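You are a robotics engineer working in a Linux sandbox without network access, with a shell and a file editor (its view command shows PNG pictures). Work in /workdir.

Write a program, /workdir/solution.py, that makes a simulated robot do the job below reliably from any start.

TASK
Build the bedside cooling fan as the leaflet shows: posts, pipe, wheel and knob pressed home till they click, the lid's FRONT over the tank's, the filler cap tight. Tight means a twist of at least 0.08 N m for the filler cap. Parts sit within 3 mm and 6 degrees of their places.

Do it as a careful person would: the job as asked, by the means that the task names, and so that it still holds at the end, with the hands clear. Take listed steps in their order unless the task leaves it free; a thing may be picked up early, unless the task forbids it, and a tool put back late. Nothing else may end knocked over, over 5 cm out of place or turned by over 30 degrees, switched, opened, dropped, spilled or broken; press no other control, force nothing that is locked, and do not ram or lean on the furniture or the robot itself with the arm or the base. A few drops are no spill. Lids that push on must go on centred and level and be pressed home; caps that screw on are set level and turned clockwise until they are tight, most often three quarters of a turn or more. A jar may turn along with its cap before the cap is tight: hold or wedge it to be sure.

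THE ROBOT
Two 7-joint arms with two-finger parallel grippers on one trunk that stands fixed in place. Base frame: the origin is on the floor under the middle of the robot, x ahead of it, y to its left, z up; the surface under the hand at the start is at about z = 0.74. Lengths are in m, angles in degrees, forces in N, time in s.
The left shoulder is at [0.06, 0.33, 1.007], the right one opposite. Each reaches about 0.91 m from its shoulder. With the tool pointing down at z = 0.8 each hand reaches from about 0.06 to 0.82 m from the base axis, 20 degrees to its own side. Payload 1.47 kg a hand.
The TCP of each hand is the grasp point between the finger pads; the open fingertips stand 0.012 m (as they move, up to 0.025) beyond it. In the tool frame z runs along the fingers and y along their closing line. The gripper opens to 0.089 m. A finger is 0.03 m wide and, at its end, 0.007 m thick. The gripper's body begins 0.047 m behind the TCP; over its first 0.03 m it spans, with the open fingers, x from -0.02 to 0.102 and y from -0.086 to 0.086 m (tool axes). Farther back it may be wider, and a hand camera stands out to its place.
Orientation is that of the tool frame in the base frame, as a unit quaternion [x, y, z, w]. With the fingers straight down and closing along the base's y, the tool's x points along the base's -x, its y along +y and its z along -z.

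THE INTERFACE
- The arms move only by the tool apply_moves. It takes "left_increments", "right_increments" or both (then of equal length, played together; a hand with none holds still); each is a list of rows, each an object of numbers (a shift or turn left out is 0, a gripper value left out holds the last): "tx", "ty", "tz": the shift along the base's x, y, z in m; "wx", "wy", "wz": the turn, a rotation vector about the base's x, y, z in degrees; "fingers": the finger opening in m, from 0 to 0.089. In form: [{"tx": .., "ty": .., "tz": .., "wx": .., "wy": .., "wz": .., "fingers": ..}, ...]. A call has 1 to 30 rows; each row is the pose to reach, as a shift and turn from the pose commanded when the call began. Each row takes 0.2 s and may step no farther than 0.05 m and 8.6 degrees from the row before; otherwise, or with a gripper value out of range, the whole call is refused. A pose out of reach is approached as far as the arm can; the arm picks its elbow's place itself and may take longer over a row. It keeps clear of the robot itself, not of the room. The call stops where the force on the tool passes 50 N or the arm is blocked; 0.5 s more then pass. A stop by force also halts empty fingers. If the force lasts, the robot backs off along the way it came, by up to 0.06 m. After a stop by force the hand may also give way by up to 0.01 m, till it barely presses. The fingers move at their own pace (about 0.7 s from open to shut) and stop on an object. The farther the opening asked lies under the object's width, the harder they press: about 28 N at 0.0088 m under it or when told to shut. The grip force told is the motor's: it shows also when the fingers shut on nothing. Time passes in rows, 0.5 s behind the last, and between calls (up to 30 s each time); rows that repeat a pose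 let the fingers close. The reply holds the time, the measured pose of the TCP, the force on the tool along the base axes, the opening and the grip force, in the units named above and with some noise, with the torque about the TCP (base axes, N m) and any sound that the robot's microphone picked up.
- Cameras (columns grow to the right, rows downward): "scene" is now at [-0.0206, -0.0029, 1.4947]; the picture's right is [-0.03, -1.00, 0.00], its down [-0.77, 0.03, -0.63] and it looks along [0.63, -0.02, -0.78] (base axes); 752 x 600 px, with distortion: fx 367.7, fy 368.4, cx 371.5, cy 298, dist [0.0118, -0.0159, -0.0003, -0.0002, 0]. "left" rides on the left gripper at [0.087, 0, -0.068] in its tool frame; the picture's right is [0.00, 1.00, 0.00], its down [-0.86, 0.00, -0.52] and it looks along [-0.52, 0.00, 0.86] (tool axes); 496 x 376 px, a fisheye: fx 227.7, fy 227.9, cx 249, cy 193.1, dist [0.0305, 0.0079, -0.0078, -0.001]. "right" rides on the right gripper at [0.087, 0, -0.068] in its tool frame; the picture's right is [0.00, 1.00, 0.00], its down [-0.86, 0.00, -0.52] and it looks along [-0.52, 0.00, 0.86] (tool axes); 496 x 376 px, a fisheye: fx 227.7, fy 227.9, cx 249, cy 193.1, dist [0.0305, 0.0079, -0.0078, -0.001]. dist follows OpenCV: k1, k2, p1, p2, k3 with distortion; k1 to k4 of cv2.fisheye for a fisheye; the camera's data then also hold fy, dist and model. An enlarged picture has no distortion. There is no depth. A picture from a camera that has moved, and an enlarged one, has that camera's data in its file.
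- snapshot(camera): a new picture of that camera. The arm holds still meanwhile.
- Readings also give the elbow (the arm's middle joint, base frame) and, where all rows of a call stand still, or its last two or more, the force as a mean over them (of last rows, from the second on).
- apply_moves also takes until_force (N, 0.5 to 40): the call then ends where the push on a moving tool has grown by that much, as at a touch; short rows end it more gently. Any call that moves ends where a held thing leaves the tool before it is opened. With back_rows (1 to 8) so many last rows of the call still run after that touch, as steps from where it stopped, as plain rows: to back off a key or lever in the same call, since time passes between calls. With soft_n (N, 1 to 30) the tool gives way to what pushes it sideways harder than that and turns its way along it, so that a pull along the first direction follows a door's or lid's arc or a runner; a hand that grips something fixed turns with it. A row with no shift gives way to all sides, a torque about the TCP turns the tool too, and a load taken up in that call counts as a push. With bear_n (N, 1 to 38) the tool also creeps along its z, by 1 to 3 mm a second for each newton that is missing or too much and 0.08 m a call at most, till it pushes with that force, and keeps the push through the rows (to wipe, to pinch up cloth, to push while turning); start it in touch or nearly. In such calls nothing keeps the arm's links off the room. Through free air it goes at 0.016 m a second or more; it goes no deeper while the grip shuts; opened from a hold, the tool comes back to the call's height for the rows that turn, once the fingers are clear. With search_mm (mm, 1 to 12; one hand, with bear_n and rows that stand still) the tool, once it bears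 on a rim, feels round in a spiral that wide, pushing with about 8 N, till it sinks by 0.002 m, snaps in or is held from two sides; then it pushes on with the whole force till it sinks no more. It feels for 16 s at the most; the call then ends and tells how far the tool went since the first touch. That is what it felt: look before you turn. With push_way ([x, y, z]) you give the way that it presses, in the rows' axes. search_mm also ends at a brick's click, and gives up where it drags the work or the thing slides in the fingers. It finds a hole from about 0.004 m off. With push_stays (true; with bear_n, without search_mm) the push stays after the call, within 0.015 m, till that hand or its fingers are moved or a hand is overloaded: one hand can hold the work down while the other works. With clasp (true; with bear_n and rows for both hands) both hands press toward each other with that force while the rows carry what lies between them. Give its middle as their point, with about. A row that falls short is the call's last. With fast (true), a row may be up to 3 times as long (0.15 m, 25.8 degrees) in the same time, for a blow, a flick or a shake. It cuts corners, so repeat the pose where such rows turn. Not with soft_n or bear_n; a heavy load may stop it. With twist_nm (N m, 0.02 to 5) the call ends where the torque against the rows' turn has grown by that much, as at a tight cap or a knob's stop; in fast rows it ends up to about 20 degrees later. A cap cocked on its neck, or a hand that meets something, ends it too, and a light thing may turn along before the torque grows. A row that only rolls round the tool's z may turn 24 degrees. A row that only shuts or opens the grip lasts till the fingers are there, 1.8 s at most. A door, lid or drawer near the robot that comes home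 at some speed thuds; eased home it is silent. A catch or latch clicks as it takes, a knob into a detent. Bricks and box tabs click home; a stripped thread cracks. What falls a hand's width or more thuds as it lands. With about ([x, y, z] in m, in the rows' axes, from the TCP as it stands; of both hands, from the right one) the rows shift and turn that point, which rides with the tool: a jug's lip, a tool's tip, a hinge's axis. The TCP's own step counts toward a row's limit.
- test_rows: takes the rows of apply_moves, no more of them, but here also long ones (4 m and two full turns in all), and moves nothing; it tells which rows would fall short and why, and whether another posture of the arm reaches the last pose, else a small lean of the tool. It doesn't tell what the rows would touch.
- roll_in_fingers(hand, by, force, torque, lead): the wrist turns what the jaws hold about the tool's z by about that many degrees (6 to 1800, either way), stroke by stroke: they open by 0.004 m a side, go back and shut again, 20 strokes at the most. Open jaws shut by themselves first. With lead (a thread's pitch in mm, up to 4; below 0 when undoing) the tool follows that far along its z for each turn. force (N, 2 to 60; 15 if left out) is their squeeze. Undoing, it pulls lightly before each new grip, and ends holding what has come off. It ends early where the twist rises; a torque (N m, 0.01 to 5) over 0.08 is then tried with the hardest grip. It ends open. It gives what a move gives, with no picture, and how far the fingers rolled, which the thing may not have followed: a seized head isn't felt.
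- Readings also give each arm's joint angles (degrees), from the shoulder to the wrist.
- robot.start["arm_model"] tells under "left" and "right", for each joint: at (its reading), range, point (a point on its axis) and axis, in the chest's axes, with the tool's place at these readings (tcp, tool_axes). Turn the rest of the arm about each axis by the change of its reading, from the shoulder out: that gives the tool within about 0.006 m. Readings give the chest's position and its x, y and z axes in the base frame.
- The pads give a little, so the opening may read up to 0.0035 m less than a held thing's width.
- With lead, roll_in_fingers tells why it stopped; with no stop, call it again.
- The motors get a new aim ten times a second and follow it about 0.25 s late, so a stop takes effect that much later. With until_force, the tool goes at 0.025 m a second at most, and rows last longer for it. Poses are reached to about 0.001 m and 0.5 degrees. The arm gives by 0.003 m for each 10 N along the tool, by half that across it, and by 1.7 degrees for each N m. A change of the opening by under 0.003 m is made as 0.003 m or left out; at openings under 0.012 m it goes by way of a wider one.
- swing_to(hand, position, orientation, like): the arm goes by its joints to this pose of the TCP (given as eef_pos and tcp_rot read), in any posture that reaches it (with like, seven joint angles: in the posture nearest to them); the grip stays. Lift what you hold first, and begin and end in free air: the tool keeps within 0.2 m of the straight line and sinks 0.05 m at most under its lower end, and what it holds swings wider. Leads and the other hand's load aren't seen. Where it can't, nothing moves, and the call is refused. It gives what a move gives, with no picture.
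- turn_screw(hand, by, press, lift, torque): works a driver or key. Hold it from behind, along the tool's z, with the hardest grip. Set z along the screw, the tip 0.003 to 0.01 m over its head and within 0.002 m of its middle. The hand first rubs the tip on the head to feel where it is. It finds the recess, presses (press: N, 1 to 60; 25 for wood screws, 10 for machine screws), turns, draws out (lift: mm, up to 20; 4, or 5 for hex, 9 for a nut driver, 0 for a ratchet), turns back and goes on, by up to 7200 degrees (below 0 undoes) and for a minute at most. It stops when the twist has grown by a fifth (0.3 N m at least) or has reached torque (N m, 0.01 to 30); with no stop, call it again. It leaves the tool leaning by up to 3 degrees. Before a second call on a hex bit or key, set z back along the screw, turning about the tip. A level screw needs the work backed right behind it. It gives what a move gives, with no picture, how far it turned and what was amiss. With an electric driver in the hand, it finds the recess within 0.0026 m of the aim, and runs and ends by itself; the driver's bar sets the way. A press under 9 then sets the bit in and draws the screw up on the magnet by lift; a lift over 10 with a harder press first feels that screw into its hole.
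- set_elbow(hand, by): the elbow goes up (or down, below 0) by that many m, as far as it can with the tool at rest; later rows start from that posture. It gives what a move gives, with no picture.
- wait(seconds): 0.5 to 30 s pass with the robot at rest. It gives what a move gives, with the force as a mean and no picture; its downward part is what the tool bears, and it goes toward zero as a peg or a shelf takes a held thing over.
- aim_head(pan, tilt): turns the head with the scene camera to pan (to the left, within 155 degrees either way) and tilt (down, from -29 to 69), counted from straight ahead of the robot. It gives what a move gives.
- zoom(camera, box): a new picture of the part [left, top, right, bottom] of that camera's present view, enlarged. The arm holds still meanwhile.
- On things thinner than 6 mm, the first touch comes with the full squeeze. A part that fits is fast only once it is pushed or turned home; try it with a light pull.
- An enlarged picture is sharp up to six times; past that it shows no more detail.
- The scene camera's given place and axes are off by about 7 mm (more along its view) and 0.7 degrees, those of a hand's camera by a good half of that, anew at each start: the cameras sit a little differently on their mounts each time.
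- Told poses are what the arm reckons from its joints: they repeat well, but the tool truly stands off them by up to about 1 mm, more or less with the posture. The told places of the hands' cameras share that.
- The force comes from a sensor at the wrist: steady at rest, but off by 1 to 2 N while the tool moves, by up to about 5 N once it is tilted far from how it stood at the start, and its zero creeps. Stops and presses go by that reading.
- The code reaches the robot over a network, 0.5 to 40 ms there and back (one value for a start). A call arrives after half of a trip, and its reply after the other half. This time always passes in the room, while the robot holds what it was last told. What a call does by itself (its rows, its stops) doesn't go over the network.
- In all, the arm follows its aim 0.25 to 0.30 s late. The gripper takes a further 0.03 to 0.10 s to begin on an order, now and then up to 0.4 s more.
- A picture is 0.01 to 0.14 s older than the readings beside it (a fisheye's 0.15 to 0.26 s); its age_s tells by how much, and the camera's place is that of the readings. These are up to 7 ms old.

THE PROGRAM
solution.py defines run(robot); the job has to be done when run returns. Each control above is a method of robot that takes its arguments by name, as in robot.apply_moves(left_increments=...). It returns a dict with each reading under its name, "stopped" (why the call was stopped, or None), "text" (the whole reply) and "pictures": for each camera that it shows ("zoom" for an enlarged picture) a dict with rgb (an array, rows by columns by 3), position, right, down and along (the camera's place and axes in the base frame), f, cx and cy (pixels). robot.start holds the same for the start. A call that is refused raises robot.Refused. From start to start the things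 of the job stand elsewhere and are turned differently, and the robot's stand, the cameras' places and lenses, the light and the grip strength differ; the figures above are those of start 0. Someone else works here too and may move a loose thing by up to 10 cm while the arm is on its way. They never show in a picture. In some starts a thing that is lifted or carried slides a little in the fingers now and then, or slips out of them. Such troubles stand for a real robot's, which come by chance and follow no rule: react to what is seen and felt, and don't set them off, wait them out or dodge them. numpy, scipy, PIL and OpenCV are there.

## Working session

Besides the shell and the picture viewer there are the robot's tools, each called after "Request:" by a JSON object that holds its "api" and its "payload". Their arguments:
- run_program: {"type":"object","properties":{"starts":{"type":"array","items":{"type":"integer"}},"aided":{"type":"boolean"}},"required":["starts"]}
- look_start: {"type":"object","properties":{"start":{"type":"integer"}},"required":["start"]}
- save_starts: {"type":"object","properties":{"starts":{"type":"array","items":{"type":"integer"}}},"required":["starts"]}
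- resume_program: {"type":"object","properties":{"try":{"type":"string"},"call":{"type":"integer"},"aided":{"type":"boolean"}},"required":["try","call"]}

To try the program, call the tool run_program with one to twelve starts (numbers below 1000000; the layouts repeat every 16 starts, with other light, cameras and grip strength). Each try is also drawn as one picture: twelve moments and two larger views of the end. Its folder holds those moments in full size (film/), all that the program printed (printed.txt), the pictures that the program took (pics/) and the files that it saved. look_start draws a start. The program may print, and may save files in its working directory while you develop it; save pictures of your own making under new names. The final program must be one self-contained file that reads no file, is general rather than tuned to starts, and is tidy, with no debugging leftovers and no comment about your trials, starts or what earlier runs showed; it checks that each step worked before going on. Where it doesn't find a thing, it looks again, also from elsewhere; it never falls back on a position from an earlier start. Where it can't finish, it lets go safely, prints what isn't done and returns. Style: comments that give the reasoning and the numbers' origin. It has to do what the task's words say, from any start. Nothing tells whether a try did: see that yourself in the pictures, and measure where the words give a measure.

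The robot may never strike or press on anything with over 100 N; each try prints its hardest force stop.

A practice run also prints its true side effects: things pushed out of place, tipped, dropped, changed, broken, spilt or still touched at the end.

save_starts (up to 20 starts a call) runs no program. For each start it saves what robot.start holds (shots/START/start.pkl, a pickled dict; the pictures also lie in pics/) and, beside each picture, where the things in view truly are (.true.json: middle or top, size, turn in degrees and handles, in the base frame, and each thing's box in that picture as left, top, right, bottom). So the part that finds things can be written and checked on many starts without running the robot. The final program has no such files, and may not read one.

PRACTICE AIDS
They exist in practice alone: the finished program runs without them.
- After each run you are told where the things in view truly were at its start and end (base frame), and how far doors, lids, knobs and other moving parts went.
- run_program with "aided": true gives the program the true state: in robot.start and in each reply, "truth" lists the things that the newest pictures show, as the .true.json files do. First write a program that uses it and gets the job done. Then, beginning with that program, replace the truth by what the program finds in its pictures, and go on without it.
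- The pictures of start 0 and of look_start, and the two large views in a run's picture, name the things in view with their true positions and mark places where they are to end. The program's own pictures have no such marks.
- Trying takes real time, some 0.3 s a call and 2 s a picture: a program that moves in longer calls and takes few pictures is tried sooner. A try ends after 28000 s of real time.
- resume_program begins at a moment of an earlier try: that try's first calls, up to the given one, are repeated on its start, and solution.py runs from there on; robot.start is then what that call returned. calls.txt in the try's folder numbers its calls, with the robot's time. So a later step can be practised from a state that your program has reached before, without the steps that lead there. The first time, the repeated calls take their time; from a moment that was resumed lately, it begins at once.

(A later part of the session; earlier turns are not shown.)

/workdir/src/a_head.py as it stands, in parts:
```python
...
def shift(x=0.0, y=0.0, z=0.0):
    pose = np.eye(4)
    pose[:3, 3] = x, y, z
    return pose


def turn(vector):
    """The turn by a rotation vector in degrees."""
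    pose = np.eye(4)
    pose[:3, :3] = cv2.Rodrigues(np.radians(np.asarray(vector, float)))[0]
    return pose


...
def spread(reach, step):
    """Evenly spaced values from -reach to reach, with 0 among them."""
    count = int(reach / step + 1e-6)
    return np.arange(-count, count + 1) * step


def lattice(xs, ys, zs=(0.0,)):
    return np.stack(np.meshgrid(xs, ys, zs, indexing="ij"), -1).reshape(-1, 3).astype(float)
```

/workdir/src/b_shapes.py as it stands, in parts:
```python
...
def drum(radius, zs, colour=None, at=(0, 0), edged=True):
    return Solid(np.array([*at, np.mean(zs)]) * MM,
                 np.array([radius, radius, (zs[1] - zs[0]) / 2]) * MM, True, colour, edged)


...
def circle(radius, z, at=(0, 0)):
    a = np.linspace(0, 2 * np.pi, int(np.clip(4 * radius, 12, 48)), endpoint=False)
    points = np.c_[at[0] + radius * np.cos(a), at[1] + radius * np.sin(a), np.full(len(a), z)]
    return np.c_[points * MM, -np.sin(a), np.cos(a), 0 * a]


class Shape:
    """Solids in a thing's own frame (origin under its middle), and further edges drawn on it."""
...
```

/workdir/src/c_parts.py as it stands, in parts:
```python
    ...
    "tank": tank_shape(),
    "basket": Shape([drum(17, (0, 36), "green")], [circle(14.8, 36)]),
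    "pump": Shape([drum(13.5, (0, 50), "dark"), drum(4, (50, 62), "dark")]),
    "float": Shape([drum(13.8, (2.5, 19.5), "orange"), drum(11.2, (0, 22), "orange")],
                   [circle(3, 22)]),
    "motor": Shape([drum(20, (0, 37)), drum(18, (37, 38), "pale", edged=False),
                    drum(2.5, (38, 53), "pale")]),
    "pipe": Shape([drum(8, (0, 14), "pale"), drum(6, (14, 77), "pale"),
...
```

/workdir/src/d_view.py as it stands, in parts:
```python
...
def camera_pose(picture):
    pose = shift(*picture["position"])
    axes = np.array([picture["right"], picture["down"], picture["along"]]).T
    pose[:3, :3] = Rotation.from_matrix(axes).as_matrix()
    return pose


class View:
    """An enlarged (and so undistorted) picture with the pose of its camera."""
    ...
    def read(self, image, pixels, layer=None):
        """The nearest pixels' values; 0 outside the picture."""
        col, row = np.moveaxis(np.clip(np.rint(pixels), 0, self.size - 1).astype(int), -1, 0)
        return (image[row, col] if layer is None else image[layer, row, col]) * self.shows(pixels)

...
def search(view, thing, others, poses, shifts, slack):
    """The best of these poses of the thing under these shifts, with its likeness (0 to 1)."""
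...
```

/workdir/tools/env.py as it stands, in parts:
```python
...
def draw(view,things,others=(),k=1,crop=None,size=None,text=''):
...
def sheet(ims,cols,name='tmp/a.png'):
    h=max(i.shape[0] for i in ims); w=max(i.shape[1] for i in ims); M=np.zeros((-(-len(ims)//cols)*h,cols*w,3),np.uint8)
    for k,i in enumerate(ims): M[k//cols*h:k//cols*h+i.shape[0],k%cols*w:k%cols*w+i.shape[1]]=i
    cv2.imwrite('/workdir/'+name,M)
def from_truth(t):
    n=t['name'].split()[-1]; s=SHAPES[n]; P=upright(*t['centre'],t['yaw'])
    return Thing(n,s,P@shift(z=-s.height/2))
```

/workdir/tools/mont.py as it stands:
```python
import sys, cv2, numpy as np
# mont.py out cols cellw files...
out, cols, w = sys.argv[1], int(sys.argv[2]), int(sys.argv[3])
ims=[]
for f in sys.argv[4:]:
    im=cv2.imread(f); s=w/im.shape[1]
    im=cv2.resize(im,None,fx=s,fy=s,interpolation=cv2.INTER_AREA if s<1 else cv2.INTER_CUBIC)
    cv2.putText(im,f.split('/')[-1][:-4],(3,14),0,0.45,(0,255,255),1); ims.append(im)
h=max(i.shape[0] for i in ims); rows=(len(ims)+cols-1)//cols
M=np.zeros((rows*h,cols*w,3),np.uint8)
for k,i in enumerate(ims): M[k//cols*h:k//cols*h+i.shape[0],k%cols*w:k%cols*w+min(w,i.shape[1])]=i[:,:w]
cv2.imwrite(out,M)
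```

```bash
cd /workdir; cat dev/base1.py dev/e5.py tools/t6.py tools/t7.py; ls runs runs/008_start18
```

```text
import pickle, time
import numpy as np, cv2
from scipy.spatial.transform import Rotation as Rot
np.set_printoptions(precision=4, suppress=True, linewidth=200)
DOWN = np.diag([1.0, -1.0, -1.0])
def rz(d): return Rot.from_euler('z', d, degrees=True).as_matrix()
def ry(d): return Rot.from_euler('y', d, degrees=True).as_matrix()
def rx(d): return Rot.from_euler('x', d, degrees=True).as_matrix()
LOG=open('log.txt','w')
def P(*a): print(*a,file=LOG,flush=True)
class B:
    def __init__(s, robot):
        s.robot = robot; s.r = robot.start; s.log=[]
        s.truth=robot.start.get('truth')
    def T(s,name,k=0): return [t for t in s.truth if name in t['name']][k]
    def call(s, name, **k):
        r = getattr(s.robot, name)(**k)
        if 'left_eef_pos' in r: s.r = r
        return r
    def pos(s, h): return np.array(s.r[h+'_eef_pos'])
    def rot(s, h): return Rot.from_quat(s.r[h+'_tcp_rot']).as_matrix()
    def rows(s, h, rows, **k):
        out=[]
        for t,w,f in rows:
            d=dict(tx=float(t[0]),ty=float(t[1]),tz=float(t[2]),wx=float(w[0]),wy=float(w[1]),wz=float(w[2]))
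            if f is not None: d['fingers']=float(f)
            out.append(d)
        return s.call('apply_moves', **{h+'_increments':out}, **k)
    def go(s, h, p=None, R=None, f=None, step=0.04, **k):
        p0, R0 = s.pos(h), s.rot(h)
        d = np.zeros(3) if p is None else np.array(p)-p0
        w = np.zeros(3) if R is None else Rot.from_matrix(R@R0.T).as_rotvec(degrees=True)
        n = int(max(1, np.ceil(np.linalg.norm(d)/step), np.ceil(np.linalg.norm(w)/8)))
        n=min(n,30)
        r=s.rows(h, [(d*i/n, w*i/n, f) for i in range(1,n+1)], **k)
        P('go',h,p0+d,'err',s.pos(h)-p0-d,r['stopped'],r[h+'_joint angles'],'F',r[h+'_contact_force'],'w',r[h+'_width'],r[h+'_grasp_force'])
        return r
    def home(s,h):
        sg=1 if h=='left' else -1
        r=s.call('swing_to',hand=h,position=[0.45,0.38*sg,1.05],orientation=[1,0,0,0],like=[0,0,0,105,0,75,0])
        P('home',h,r['clock'],r['stopped'],r[h+'_joint angles'])
    def zoom(s,h,box,tag=''):
        z=s.call('zoom',camera=h,box=box)
        e=dict(hand=h,tag=tag,pic=z['pictures']['zoom'],truth=z.get('truth'),r={k:v for k,v in s.r.items() if k not in('pictures','truth')})
        s.log.append(e); P('zoom',len(s.log)-1,tag,box,{k:(v if k!='rgb' else v.shape) for k,v in e['pic'].items()})
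        return z
    def look(s, h, target, dist, yaw=0, pitch=0, half=0.1, tag='', up=0):
        R = rz(yaw)@DOWN@ry(pitch)
        a=np.radians(31.1-up)
        along = R@np.array([-np.sin(a),0,np.cos(a)])
        p = np.array(target)-along*dist-R@np.array([0.087,0,-0.068])
        r=s.go(h,p,R)
        s.call('wait',seconds=0.5)
        a = 228*np.arctan(half/dist); cy=193-228*np.radians(up)
        return s.zoom(h,[int(249-a),int(cy-a),int(249+a),int(cy+a)],tag)
    def save(s): pickle.dump(s.log,open('log.pkl','wb'))
def ori(h,p,yaw,lean,rel=True):
    S=np.array([0.06,0.33 if h=='left' else -0.33]); hd=np.degrees(np.arctan2(p[1]-S[1],p[0]-S[0]))
    return rz(hd)@ry(-lean)@rz(yaw if rel else yaw-hd)@DOWN
def run(robot):
    b=B(robot)
    try:
        for h,sg in (('left',1),('right',-1)):
            p=[0.33,0.56*sg,1.10]
            try: r=b.call('swing_to',hand=h,position=p,orientation=list(Rot.from_matrix(ori(h,p,0,0)).as_quat()),like=[-40,-20,0,115,0,80,0]); P('park',r['stopped'],r[h+'_joint angles'],r[h+'_eef_pos'])
            except robot.Refused as e: P('refused',e); return
        c=robot.start['pictures']['scene']; R=np.array([c['right'],c['down'],c['along']]).T
        for y in (0.42,0.0,-0.42):
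            X=np.array([[x,y+dy,z] for x in(0.34,0.92) for dy in(-0.25,0.25) for z in(0.74,0.80)]); Y=(X-c['position'])@R; uv=c['f']*Y[:,:2]/Y[:,2:]+[c['cx'],c['cy']]
            b.zoom('scene',[int(v) for v in np.clip(np.r_[uv.min(0),uv.max(0)],0,[752,600,752,600])],'tile')
        T=np.array(b.T('tank')['centre'])+[0,0,0.009]
        def shot(h,p,R,X,half,tag,f):
            b.go(h,p,R,f); b.call('wait',seconds=0.6)
            Y=R.T@(X-b.pos(h))-[0.087,0,-0.068]; Y=np.array([[0,1,0],[-0.856,0,-0.517],[-0.517,0,0.856]])@Y
            th=np.arctan2(np.hypot(Y[0],Y[1]),Y[2]); uv=228*th*Y[:2]/np.hypot(Y[0],Y[1])+[249,193]; a=228*np.arctan(half/np.linalg.norm(Y))
            return b.zoom(h,[int(v) for v in np.clip(np.r_[uv-a,uv+a],0,[496,376,496,376])],tag)
        for h,sg in (('left',1),('right',-1)):
            S=np.array([0.06,0.33*sg]); d=np.linalg.norm(T[:2]-S); lean=max(8,(d-0.62)*200)
            for yaw,l,off,f in ((0,35,[0.0,0,0.17],0.089),(-85,lean,[0.0,0.04,0.16],0.089),(85,lean,[0.0,-0.04,0.16],0.089),(0,lean,[0.05,0.06,0.16],0.06),(0,lean,[0.05,-0.06,0.16],0.06)):
                R=ori(h,T,yaw,l)
                if yaw==85: b.go(h,None,ori(h,T,0,l))
                shot(h,T-R@np.array(off)*[1,1,1] if abs(yaw)<1 else T-R@(np.array(off)*[1,-1,1]),R,T,0.135,'cal',f)
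                if yaw==-85 or off[1]==0.06: b.zoom(h,[135,160,365,370],'fingers')
            b.go(h,[0.5,0.2*sg,1.0],DOWN)
            seen=set()
            for t in b.truth:
                n=t['name']; p=np.array(t['centre'])
                if 'tank' in n or (p[1]>0.03)!=(sg>0) or n in seen: continue
                seen.add(n); p[2]=t['foot_top_z'][1]
                d=np.linalg.norm(p[:2]-S); lean=min(40,max(0,(d-0.68)*240))
                flat=any(k in n for k in('pad','panel','grille','post','lid'))
                R=rz(t['yaw']+(90 if 'post' in n else 0))@ry(-lean if 'lid' not in n else 0)@DOWN if flat else ori(h,p,0,lean)
                q=p-R[:,2]*(0.075 if 'lid' not in n else 0.13); z=0.94 if sg>0 else 0.88
                if b.pos(h)[2]<z-0.01: b.go(h,np.r_[b.pos(h)[:2],z])
                if q[2]<z-0.01: b.go(h,np.r_[q[:2],z],R)
                shot(h,q,R,(p+t['centre'])/2,max(t['size'])*0.6+0.03,n,0.035 if flat else min(0.089,t['size'][0]+0.025))
            b.go(h,np.r_[b.pos(h)[:2]*0.9+S*0.1,1.0])
            p=[0.33,0.56*sg,1.10]; b.go(h,p,ori(h,p,0,0))
    finally:
        b.log.append(dict(tag='truth',truth=b.truth,hand=None)); b.save()
from env import *
out={}; ims=[]
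for s in (18,20,24,25,28):
  L=pickle.load(open(f'runs/008_start{s}/log.pkl','rb')); T=from_truth(L[-1]['truth'][0])
  for h in('left','right'):
    t0=time.time()
    V=[View(l['pic'],camera_pose(l['pic']),np.array([200.,200,200])) for l in L if l['tag']=='cal' and l['hand']==h]
    M=[];info=[]
    for v in V:
        m,P=search(v,T,[],[T.pose],lattice(spread(.014,.002),spread(.014,.002),spread(.009,.003)),1.2*MM)
        P,sh=fit([v],T.at(P),[],[3,3,4,1,1,1]); info.append((m,sh))
        pts,n=v.visible_edges(T.at(P),[]); px=v.project(pts); g,ok=v.nearest_edges(px,n,2)
        loc=carry(inverse(P),pts); ok&=(abs(loc[:,:2]).max(1)>0.083)&(loc[:,2]>0.03)
        M.append((loc[ok],(px+n*g[:,None])[ok],n[ok]))
    def res(x):
        r=[]
        for v,(loc,px,n) in zip(V,M):
            v.pose=v.told@shift(*x[:3]*MM)@turn(x[3:6]); P=moved(T.pose,x[6:9]*MM,x[9]*Z)
            r.append(((v.project(carry(P,loc*[1+x[10]/83.8,1+x[10]/83.8,1]))-px)*n).sum(1))
        return np.hstack(r+[x[10:]*1e3])
    o=least_squares(res,np.zeros(11)); o=least_squares(res,o.x,loss="soft_l1",f_scale=0.3); x=o.x; out[s,h]=x
    print(s,h,'%.2f'%np.median(abs(o.fun)),x,np.array(info).min(0),'%.1fs'%(time.time()-t0))
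    if s==18: ims.append(draw(V[1],[T.at(moved(T.pose,x[6:9]*MM,x[9]*Z))],k=1.5))
pickle.dump(out,open('tmp/cal7.pkl','wb')); sheet(ims,2)
from env import *
import mv
cal=pickle.load(open('tmp/cal7.pkl','rb'))
MOUNT=shift(0.0866,0,-0.068)@turn(-31.15*Y)@turn(90*Z)
ims=[]
for (s,h),x in cal.items():
  L=pickle.load(open(f'runs/008_start{s}/log.pkl','rb')); o=[]
  for l in [l for l in L if l['tag']=='fingers' and l['hand']==h]:
    v=View(l['pic'],camera_pose(l['pic'])@shift(*x[:3]*MM)@turn(x[3:6]),np.array([200.,200,200])); tool=v.told@inverse(MOUNT)
    w=l['r'][h+'_width']*500; tip=25-55+np.sqrt(55**2-(w-9)**2)
    sh=Shape([block(15,(w*i,(w+6.5)*i),(tip-40,tip),'dark',False) for i in(-1,1)],[line(a,b) for i in(-1,1) for a,b in [((15,(w+6.5)*i,tip-5),(15,(w+6.5)*i,tip-16)),((10,w*i,tip),(-10,w*i,tip)),((-15,w*i,tip-5),(-15,w*i,tip-36)),((13.9,w*i,tip-1.5),(13.9,(w+6.5)*i,tip-1.5))]])
    t=Thing('f',sh,tool); P,sc=fit([v],t,[],[5,5,5,.001,.001,.001],axes=tool,reaches=(2,1.5,1,.6,.6)); o.append(np.r_[(inverse(tool)@P)[:3,3]*1e3,sc])
    if len(ims)<3: ims.append(draw(v,[t.at(P)])[60:360])
  print(s,h,*o,'tank z %.2f'%x[8])
sheet(ims,3)
runs:
002_start0
003_start0
004_start10
005_start10
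006_start10
007_start17
007_start19
007_start21
007_start23
007_start29
007_start30
008_start18
008_start20
008_start24
008_start25
008_start28

runs/008_start18:
calls.txt
film
film.png
log.pkl
log.txt
pics
printed.txt
solution.py
```

View /workdir/start0/pics/000_scene.png

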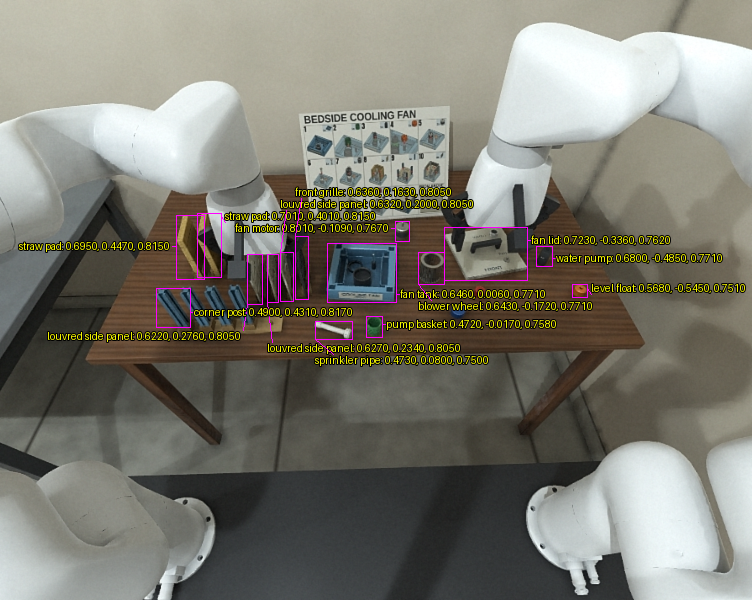

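```bash
cd /workdir; ls tmp | head -80; ls runs/002_start0/pics runs/003_start0/pics; python3 - <<'E'
import json
t=json.load(open('shots/0/pics/000_scene.true.json')) if True else 0
print(json.dumps(t)[:3000])
E
```

```text
a.png
b.png
cal10.pkl
cal10b.pkl
cal7.pkl
lay0.png
lay1.png
runs/002_start0/pics:
000_left.json
000_left.png
000_right.json
000_right.png
000_scene.json
000_scene.png
001_zoom.json
001_zoom.png
002_zoom.json
002_zoom.png
003_zoom.json
003_zoom.png
004_zoom.json
004_zoom.png
005_zoom.json
005_zoom.png

runs/003_start0/pics:
000_left.json
000_left.png
000_right.json
000_right.png
000_scene.json
000_scene.png
003_zoom.json
003_zoom.png
006_zoom.json
006_zoom.png
008_zoom.json
008_zoom.png
011_zoom.json
011_zoom.png
014_zoom.json
014_zoom.png
017_zoom.json
017_zoom.png
019_zoom.json
019_zoom.png
022_zoom.json
022_zoom.png
024_zoom.json
024_zoom.png
026_zoom.json
026_zoom.png
029_zoom.json
029_zoom.png
032_zoom.json
032_zoom.png
035_zoom.json
035_zoom.png
{"time_s": 0.0, "things": [{"name": "fan tank", "centre": [0.646, 0.006, 0.771], "size": [0.168, 0.168, 0.062], "yaw": -95.0, "tilt": 0, "foot_top_z": [0.74, 0.802], "box": [327, 243, 396, 302]}, {"name": "pump basket", "centre": [0.472, -0.017, 0.758], "size": [0.034, 0.034, 0.036], "yaw": -48.0, "tilt": 0, "foot_top_z": [0.74, 0.776], "box": [366, 316, 382, 337]}, {"name": "water pump", "centre": [0.68, -0.485, 0.771], "size": [0.027, 0.027, 0.062], "yaw": -41.0, "tilt": 0, "foot_top_z": [0.74, 0.802], "box": [536, 246, 552, 266]}, {"name": "level float", "centre": [0.568, -0.545, 0.751], "size": [0.028, 0.027, 0.022], "yaw": -110.0, "tilt": 0, "foot_top_z": [0.74, 0.762], "box": [572, 284, 587, 297]}, {"name": "fan motor", "centre": [0.801, -0.109, 0.767], "size": [0.04, 0.04, 0.053], "yaw": 15.0, "tilt":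 0, "foot_top_z": [0.74, 0.793], "box": [395, 221, 409, 241]}, {"name": "straw pad", "centre": [0.695, 0.447, 0.815], "size": [0.096, 0.015, 0.138], "yaw": 8.0, "tilt": 0, "foot_top_z": [0.746, 0.884], "box": [176, 215, 204, 279]}, {"name": "straw pad", "centre": [0.701, 0.401, 0.815], "size": [0.096, 0.015, 0.138], "yaw": 8.0, "tilt": 0, "foot_top_z": [0.746, 0.884], "box": [197, 213, 221, 277]}, {"name": "straw pad", "centre": [0.707, 0.356, 0.815], "size": [0.096, 0.015, 0.138], "yaw": 8.0, "tilt": 0, "foot_top_z": [0.746, 0.884]}, {"name": "louvred side panel", "centre": [0.622, 0.276, 0.805], "size": [0.132, 0.004, 0.119], "yaw": 8.0, "tilt": 2, "foot_top_z": [0.746, 0.865], "box": [247, 254, 262, 304]}, {"name": "louvred side panel", "centre": [0.627, 0.234, 0.805], "size": [0.132, 0.004, 0.119], "yaw": 8.0, "tilt": 2, "foot_top_z": [0.746, 0.865], "box": [267, 254, 278, 302]}, {"name": "louvred side panel", "centre": [0.632, 0.2, 0.805], "size": [0.132, 0.004, 0.119], "yaw": 8.0, "tilt": 2, "foot_top_z": [0.746, 0.865], "box": [280, 252, 293, 301]}, {"name": "front grille", "centre": [0.636, 0.163, 0.805], "size": [0.132, 0.004, 0.119], "yaw": 8.0, "tilt": 2, "foot_top_z": [0.746, 0.865], "box": [295, 236, 308, 299]}, {"name": "fan lid", "centre": [0.723, -0.336, 0.762], "size": [0.172, 0.172, 0.044], "yaw": -79.0, "tilt": 0, "foot_top_z": [0.74, 0.784], "box": [444, 227, 527, 280]}, {"name": "sprinkler pipe", "centre": [0.473, 0.08, 0.75], "size": [0.024, 0.024, 0.091], "yaw": 66.0, "tilt": 87, "foot_top_z": [0.736, 0.765], "box": [315, 321, 352, 339]}, {"name": "blower wheel", "centre": [0.643, -0.172, 0.771], "size": [0.058, 0.058, 0.063], "yaw": 57.0, "tilt": 0, "foot_top_z": [0.74, 0.803], "box": [418, 252, 444, 284]}, {"name": "corner post", "centre": [0.49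, 0.431, 0.817], "size": [0.02, 0.02, 0.138], "yaw": -88.0, "tilt": 0, "foot_top_z": [0.748, 0.886], "box": [156, 288, 190, 327]}]}
```

```bash
cd /workdir; python3 tools/mont.py tmp/a.png 2 900 runs/002_start0/pics/00[1-4]_zoom.png; python3 - <<'E'
import cv2
for i in range(1,6):
    print(cv2.imread(f'/workdir/runs/002_start0/pics/00{i}_zoom.png').shape)
E
```

```text
(599, 752, 3)
(599, 752, 3)
(599, 752, 3)
(599, 752, 3)
(599, 752, 3)
```

View /workdir/tmp/a.png

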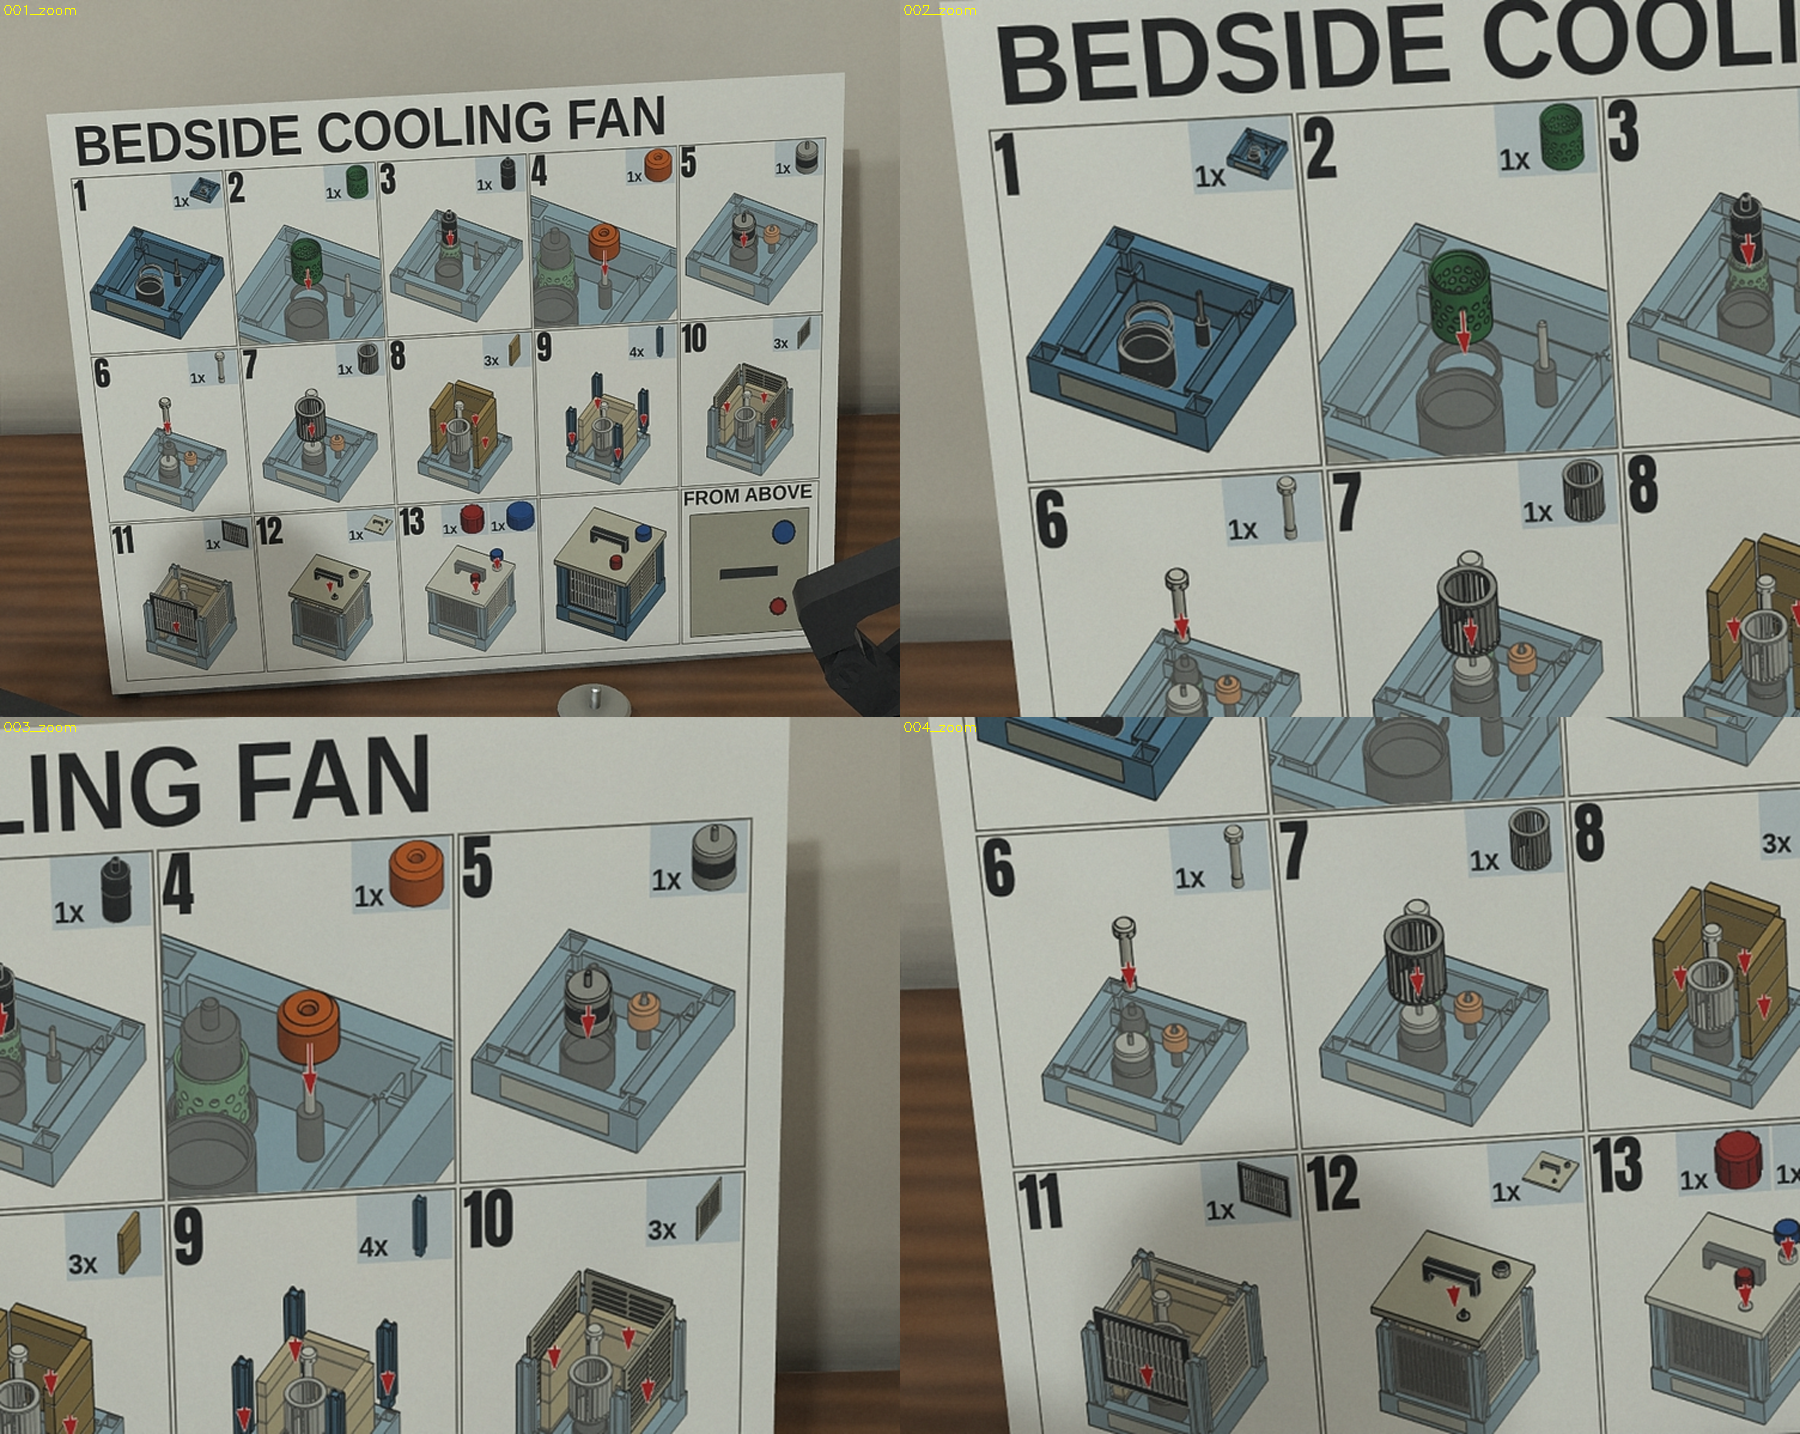

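```bash
cd /workdir; cat > tools/t8.py <<'E'
from env import *
cal=pickle.load(open('tmp/cal7.pkl','rb'))
names=sys.argv[1].split(','); ims=[]
LL={s:pickle.load(open(f'runs/008_start{s}/log.pkl','rb')) for s in (18,20,24,28)}
for n in names:
  for s,L in LL.items():
    TT=[from_truth(t) for t in L[-1]['truth']]
    for l in [l for l in L if l['tag'].endswith(n)][:1]:
        x=cal[s,l['hand']]
        v=View(l['pic'],camera_pose(l['pic'])@shift(*x[:3]*MM)@turn(x[3:6]),np.array([200.,200,190]))
        T=[t for t in TT if t.name==n][0]
        m,P=search(v,T,[],[T.pose],lattice(spread(.006,.001),spread(.006,.001)),0.8*MM)
        P,sh=fit([v],T.at(P),[],[3,3,.5,.1,.1,.1])
        print(n,s,l['hand'],'%.2f %.2f'%(m,sh),(P-T.pose)[:3,3]*1e3,x[6:9])
        ims.append(draw(v,[T.at(P)],crop=1.0,size=400,text=f'{n} {s}'))
sheet(ims,4)
E
python3 tools/t8.py basket,pump,motor,wheel
```

```text
basket 18 right 0.86 0.79 [-1.14 -1.19  0.88] [-1.62 -1.33  2.39]
basket 20 left 0.77 0.81 [ 0.85  0.42 -0.64] [ 0.28  1.55 -0.12]
basket 24 right 0.87 0.84 [-0.86  0.32 -0.54] [-0.4   0.51  0.15]
basket 28 right 0.88 0.83 [-0.64 -0.77  0.83] [-0.03 -0.65  1.97]
pump 18 left 0.68 0.57 [ 1.52  1.2  -0.18] [ 1.04  0.48 -1.27]
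pump 20 right 0.60 0.58 [-1.01  0.33 -0.05] [-0.08 -0.08  0.88]
pump 24 right 0.69 0.51 [ 1.42  0.2  -0.26] [-0.4   0.51  0.15]
pump 28 right 0.79 0.60 [-1.12 -1.42 -0.1 ] [-0.03 -0.65  1.97]
motor 18 right 0.85 0.70 [-1.85 -0.77  0.17] [-1.62 -1.33  2.39]
motor 20 right 0.86 0.79 [-0.52 -0.56  0.16] [-0.08 -0.08  0.88]
motor 24 right 0.77 0.76 [-0.03 -0.44 -0.14] [-0.4   0.51  0.15]
motor 28 left 0.80 0.83 [ 0.66  1.28 -0.74] [ 0.79  1.29 -1.12]
wheel 18 right 0.69 0.66 [-1.9  -0.27  1.24] [-1.62 -1.33  2.39]
wheel 20 right 0.70 0.78 [-0.31 -0.87  0.26] [-0.08 -0.08  0.88]
wheel 24 right 0.70 0.85 [-0.5  -0.04 -0.28] [-0.4   0.51  0.15]
wheel 28 right 0.71 0.73 [-1.07 -1.12  0.8 ] [-0.03 -0.65  1.97]
```

View /workdir/tmp/a.png

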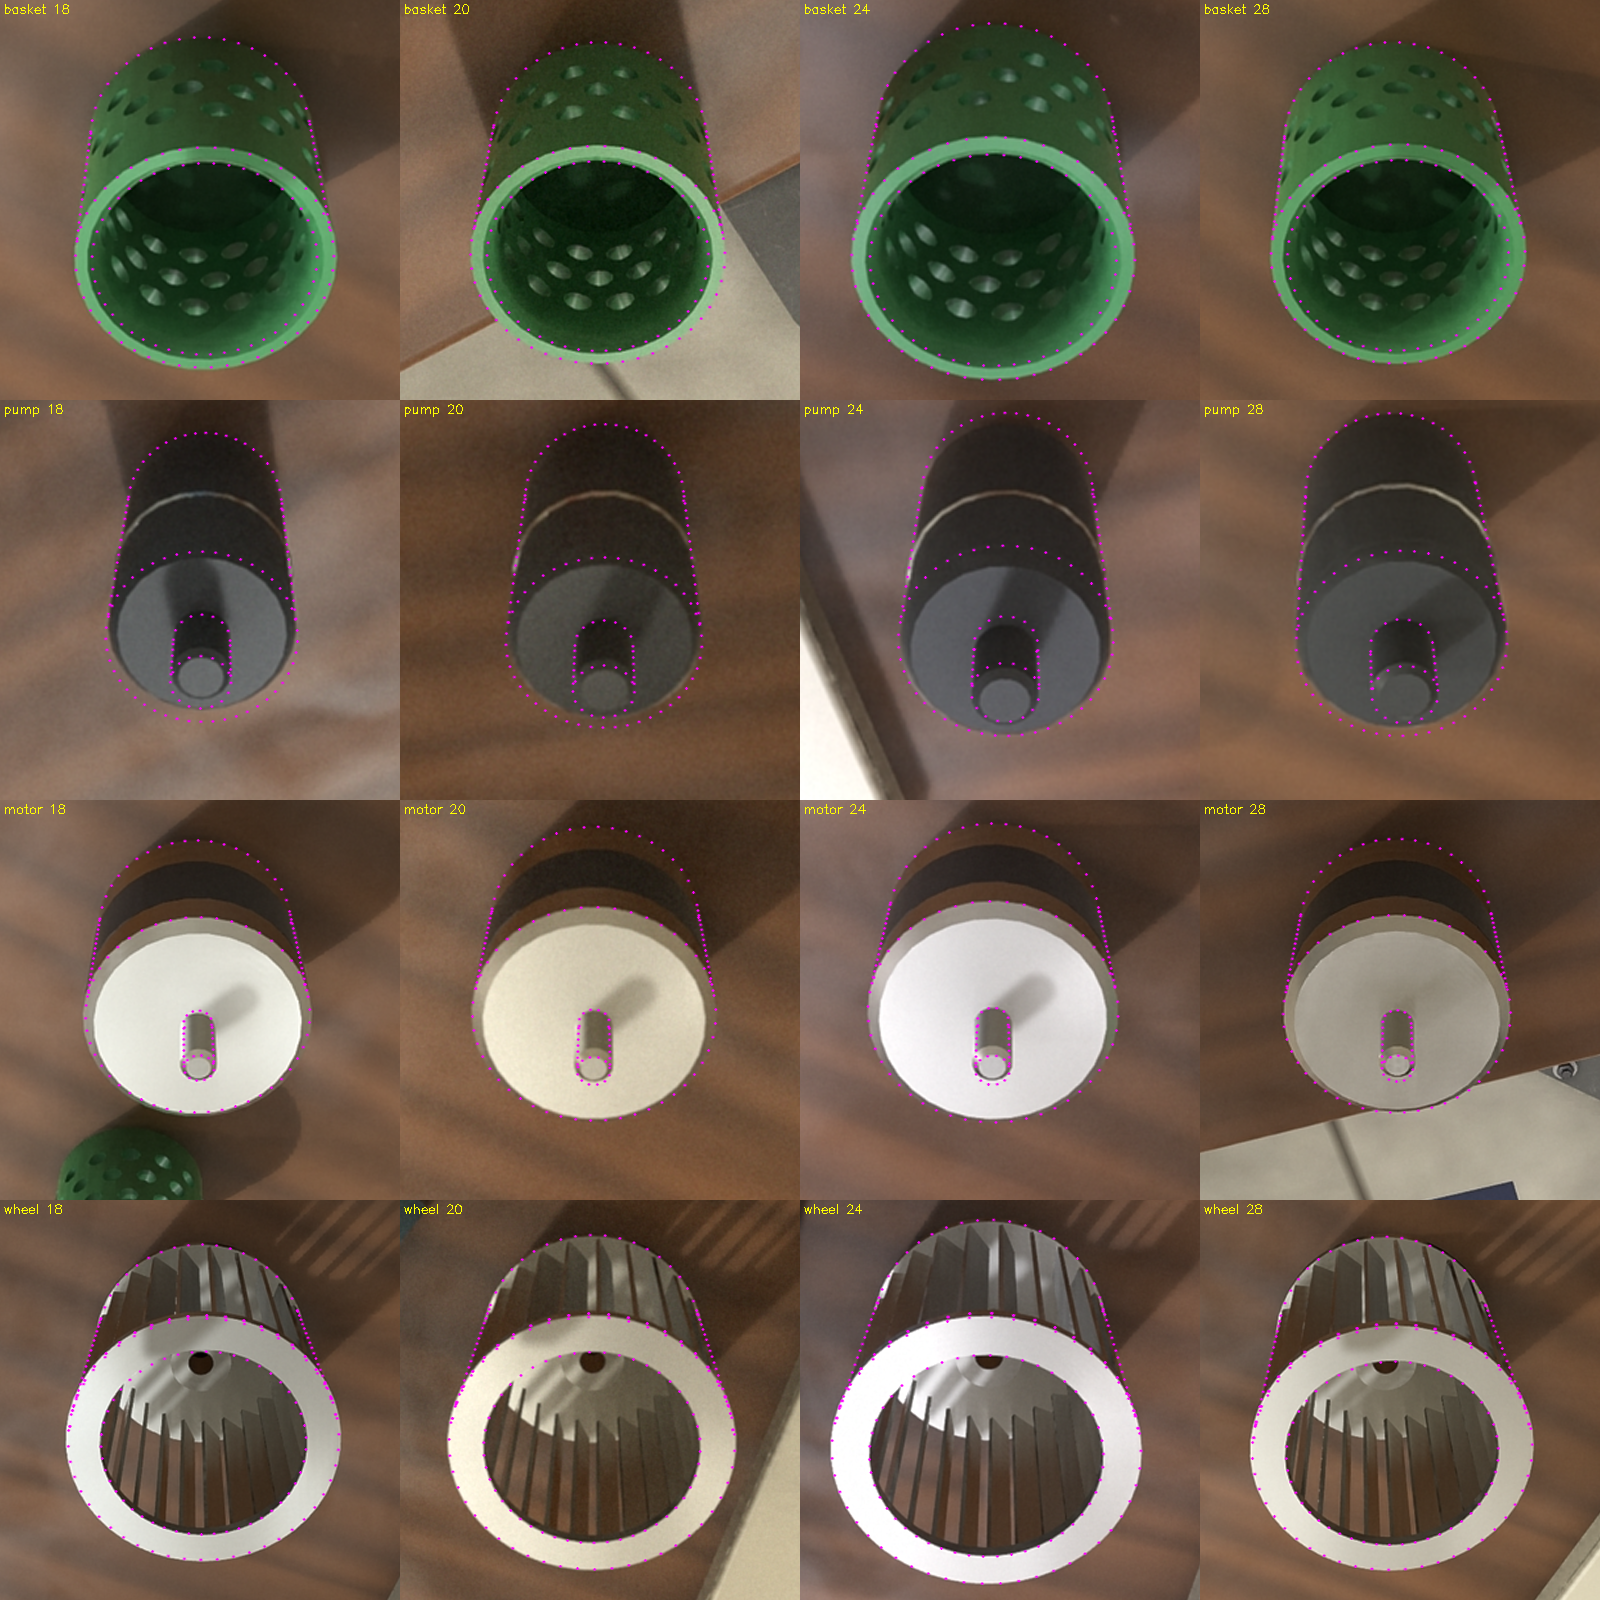

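```bash
cd /workdir; python3 - <<'E'
s=open('src/c_parts.py').read()
s=s.replace('''    "pump": Shape([drum(13.5, (0, 50), "dark"), drum(4, (50, 62), "dark")]),''','''    "pump": Shape([drum(13.4, (0, 48), "dark"), drum(12, (48, 50), "dark"),
                   drum(4, (50, 60.5), "dark"), drum(3, (60, 62), "dark")], [circle(13.5, 30)]),''')
s=s.replace('''    "motor": Shape([drum(20, (0, 37)), drum(18, (37, 38), "pale", edged=False),
                    drum(2.5, (38, 53), "pale")]),''','''    "motor": Shape([drum(20, (0, 36)), drum(18, (35, 38), "pale"), drum(2.8, (38, 51.5), "pale"),
                    drum(2, (51, 53), "pale")], [circle(20, 10), circle(20, 27)]),''')
s=s.replace('[circle(14.8, 36)]','[circle(15.2, 36)]')
open('src/c_parts.py','w').write(s)
E
sed -i 's/size=400/size=330/' tools/t8.py; python3 tools/t8.py pump,motor,float,pipe,post
```

```text
pump 18 left 0.71 0.83 [ 1.71  1.06 -0.54] [ 1.04  0.48 -1.27]
pump 20 right 0.63 0.79 [-0.92  0.2  -0.2 ] [-0.08 -0.08  0.88]
pump 24 right 0.72 0.82 [-0.    0.54 -0.43] [-0.4   0.51  0.15]
pump 28 right 0.81 0.78 [-1.02 -1.39  0.08] [-0.03 -0.65  1.97]
motor 18 right 0.83 0.67 [-2.18 -0.86  0.45] [-1.62 -1.33  2.39]
motor 20 right 0.87 0.83 [-0.7  -0.64  0.67] [-0.08 -0.08  0.88]
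motor 24 right 0.77 0.83 [-0.14 -0.5   0.51] [-0.4   0.51  0.15]
motor 28 left 0.80 0.85 [ 0.38  1.33 -0.38] [ 0.79  1.29 -1.12]
float 18 left 0.82 0.77 [ 1.89  0.5  -0.19] [ 1.04  0.48 -1.27]
float 20 right 0.84 0.82 [ 0.09 -0.78  0.34] [-0.08 -0.08  0.88]
float 24 right 0.87 0.81 [ 0.29 -0.67  0.21] [-0.4   0.51  0.15]
float 28 right 0.86 0.82 [-0.65 -0.22  0.72] [-0.03 -0.65  1.97]
pipe 18 left 0.80 0.82 [ 0.51  1.07 -0.33] [ 1.04  0.48 -1.27]
pipe 20 left 0.42 0.38 [2.01 0.89 0.12] [ 0.28  1.55 -0.12]
pipe 24 left 0.37 0.34 [ 5.58 -3.58  0.01] [ 0.75 -1.84 -2.73]
pipe 28 left 0.76 0.83 [ 0.89  1.14 -0.39] [ 0.79  1.29 -1.12]
post 18 left 0.59 0.73 [ 0.05  1.2  -0.03] [ 1.04  0.48 -1.27]
post 20 left 0.47 0.77 [ 2.82  1.18 -0.11] [ 0.28  1.55 -0.12]
post 24 left 0.67 0.73 [ 0.62 -0.42 -0.11] [ 0.75 -1.84 -2.73]
post 28 left 0.46 0.73 [ 0.51  1.1  -0.05] [ 0.79  1.29 -1.12]
```

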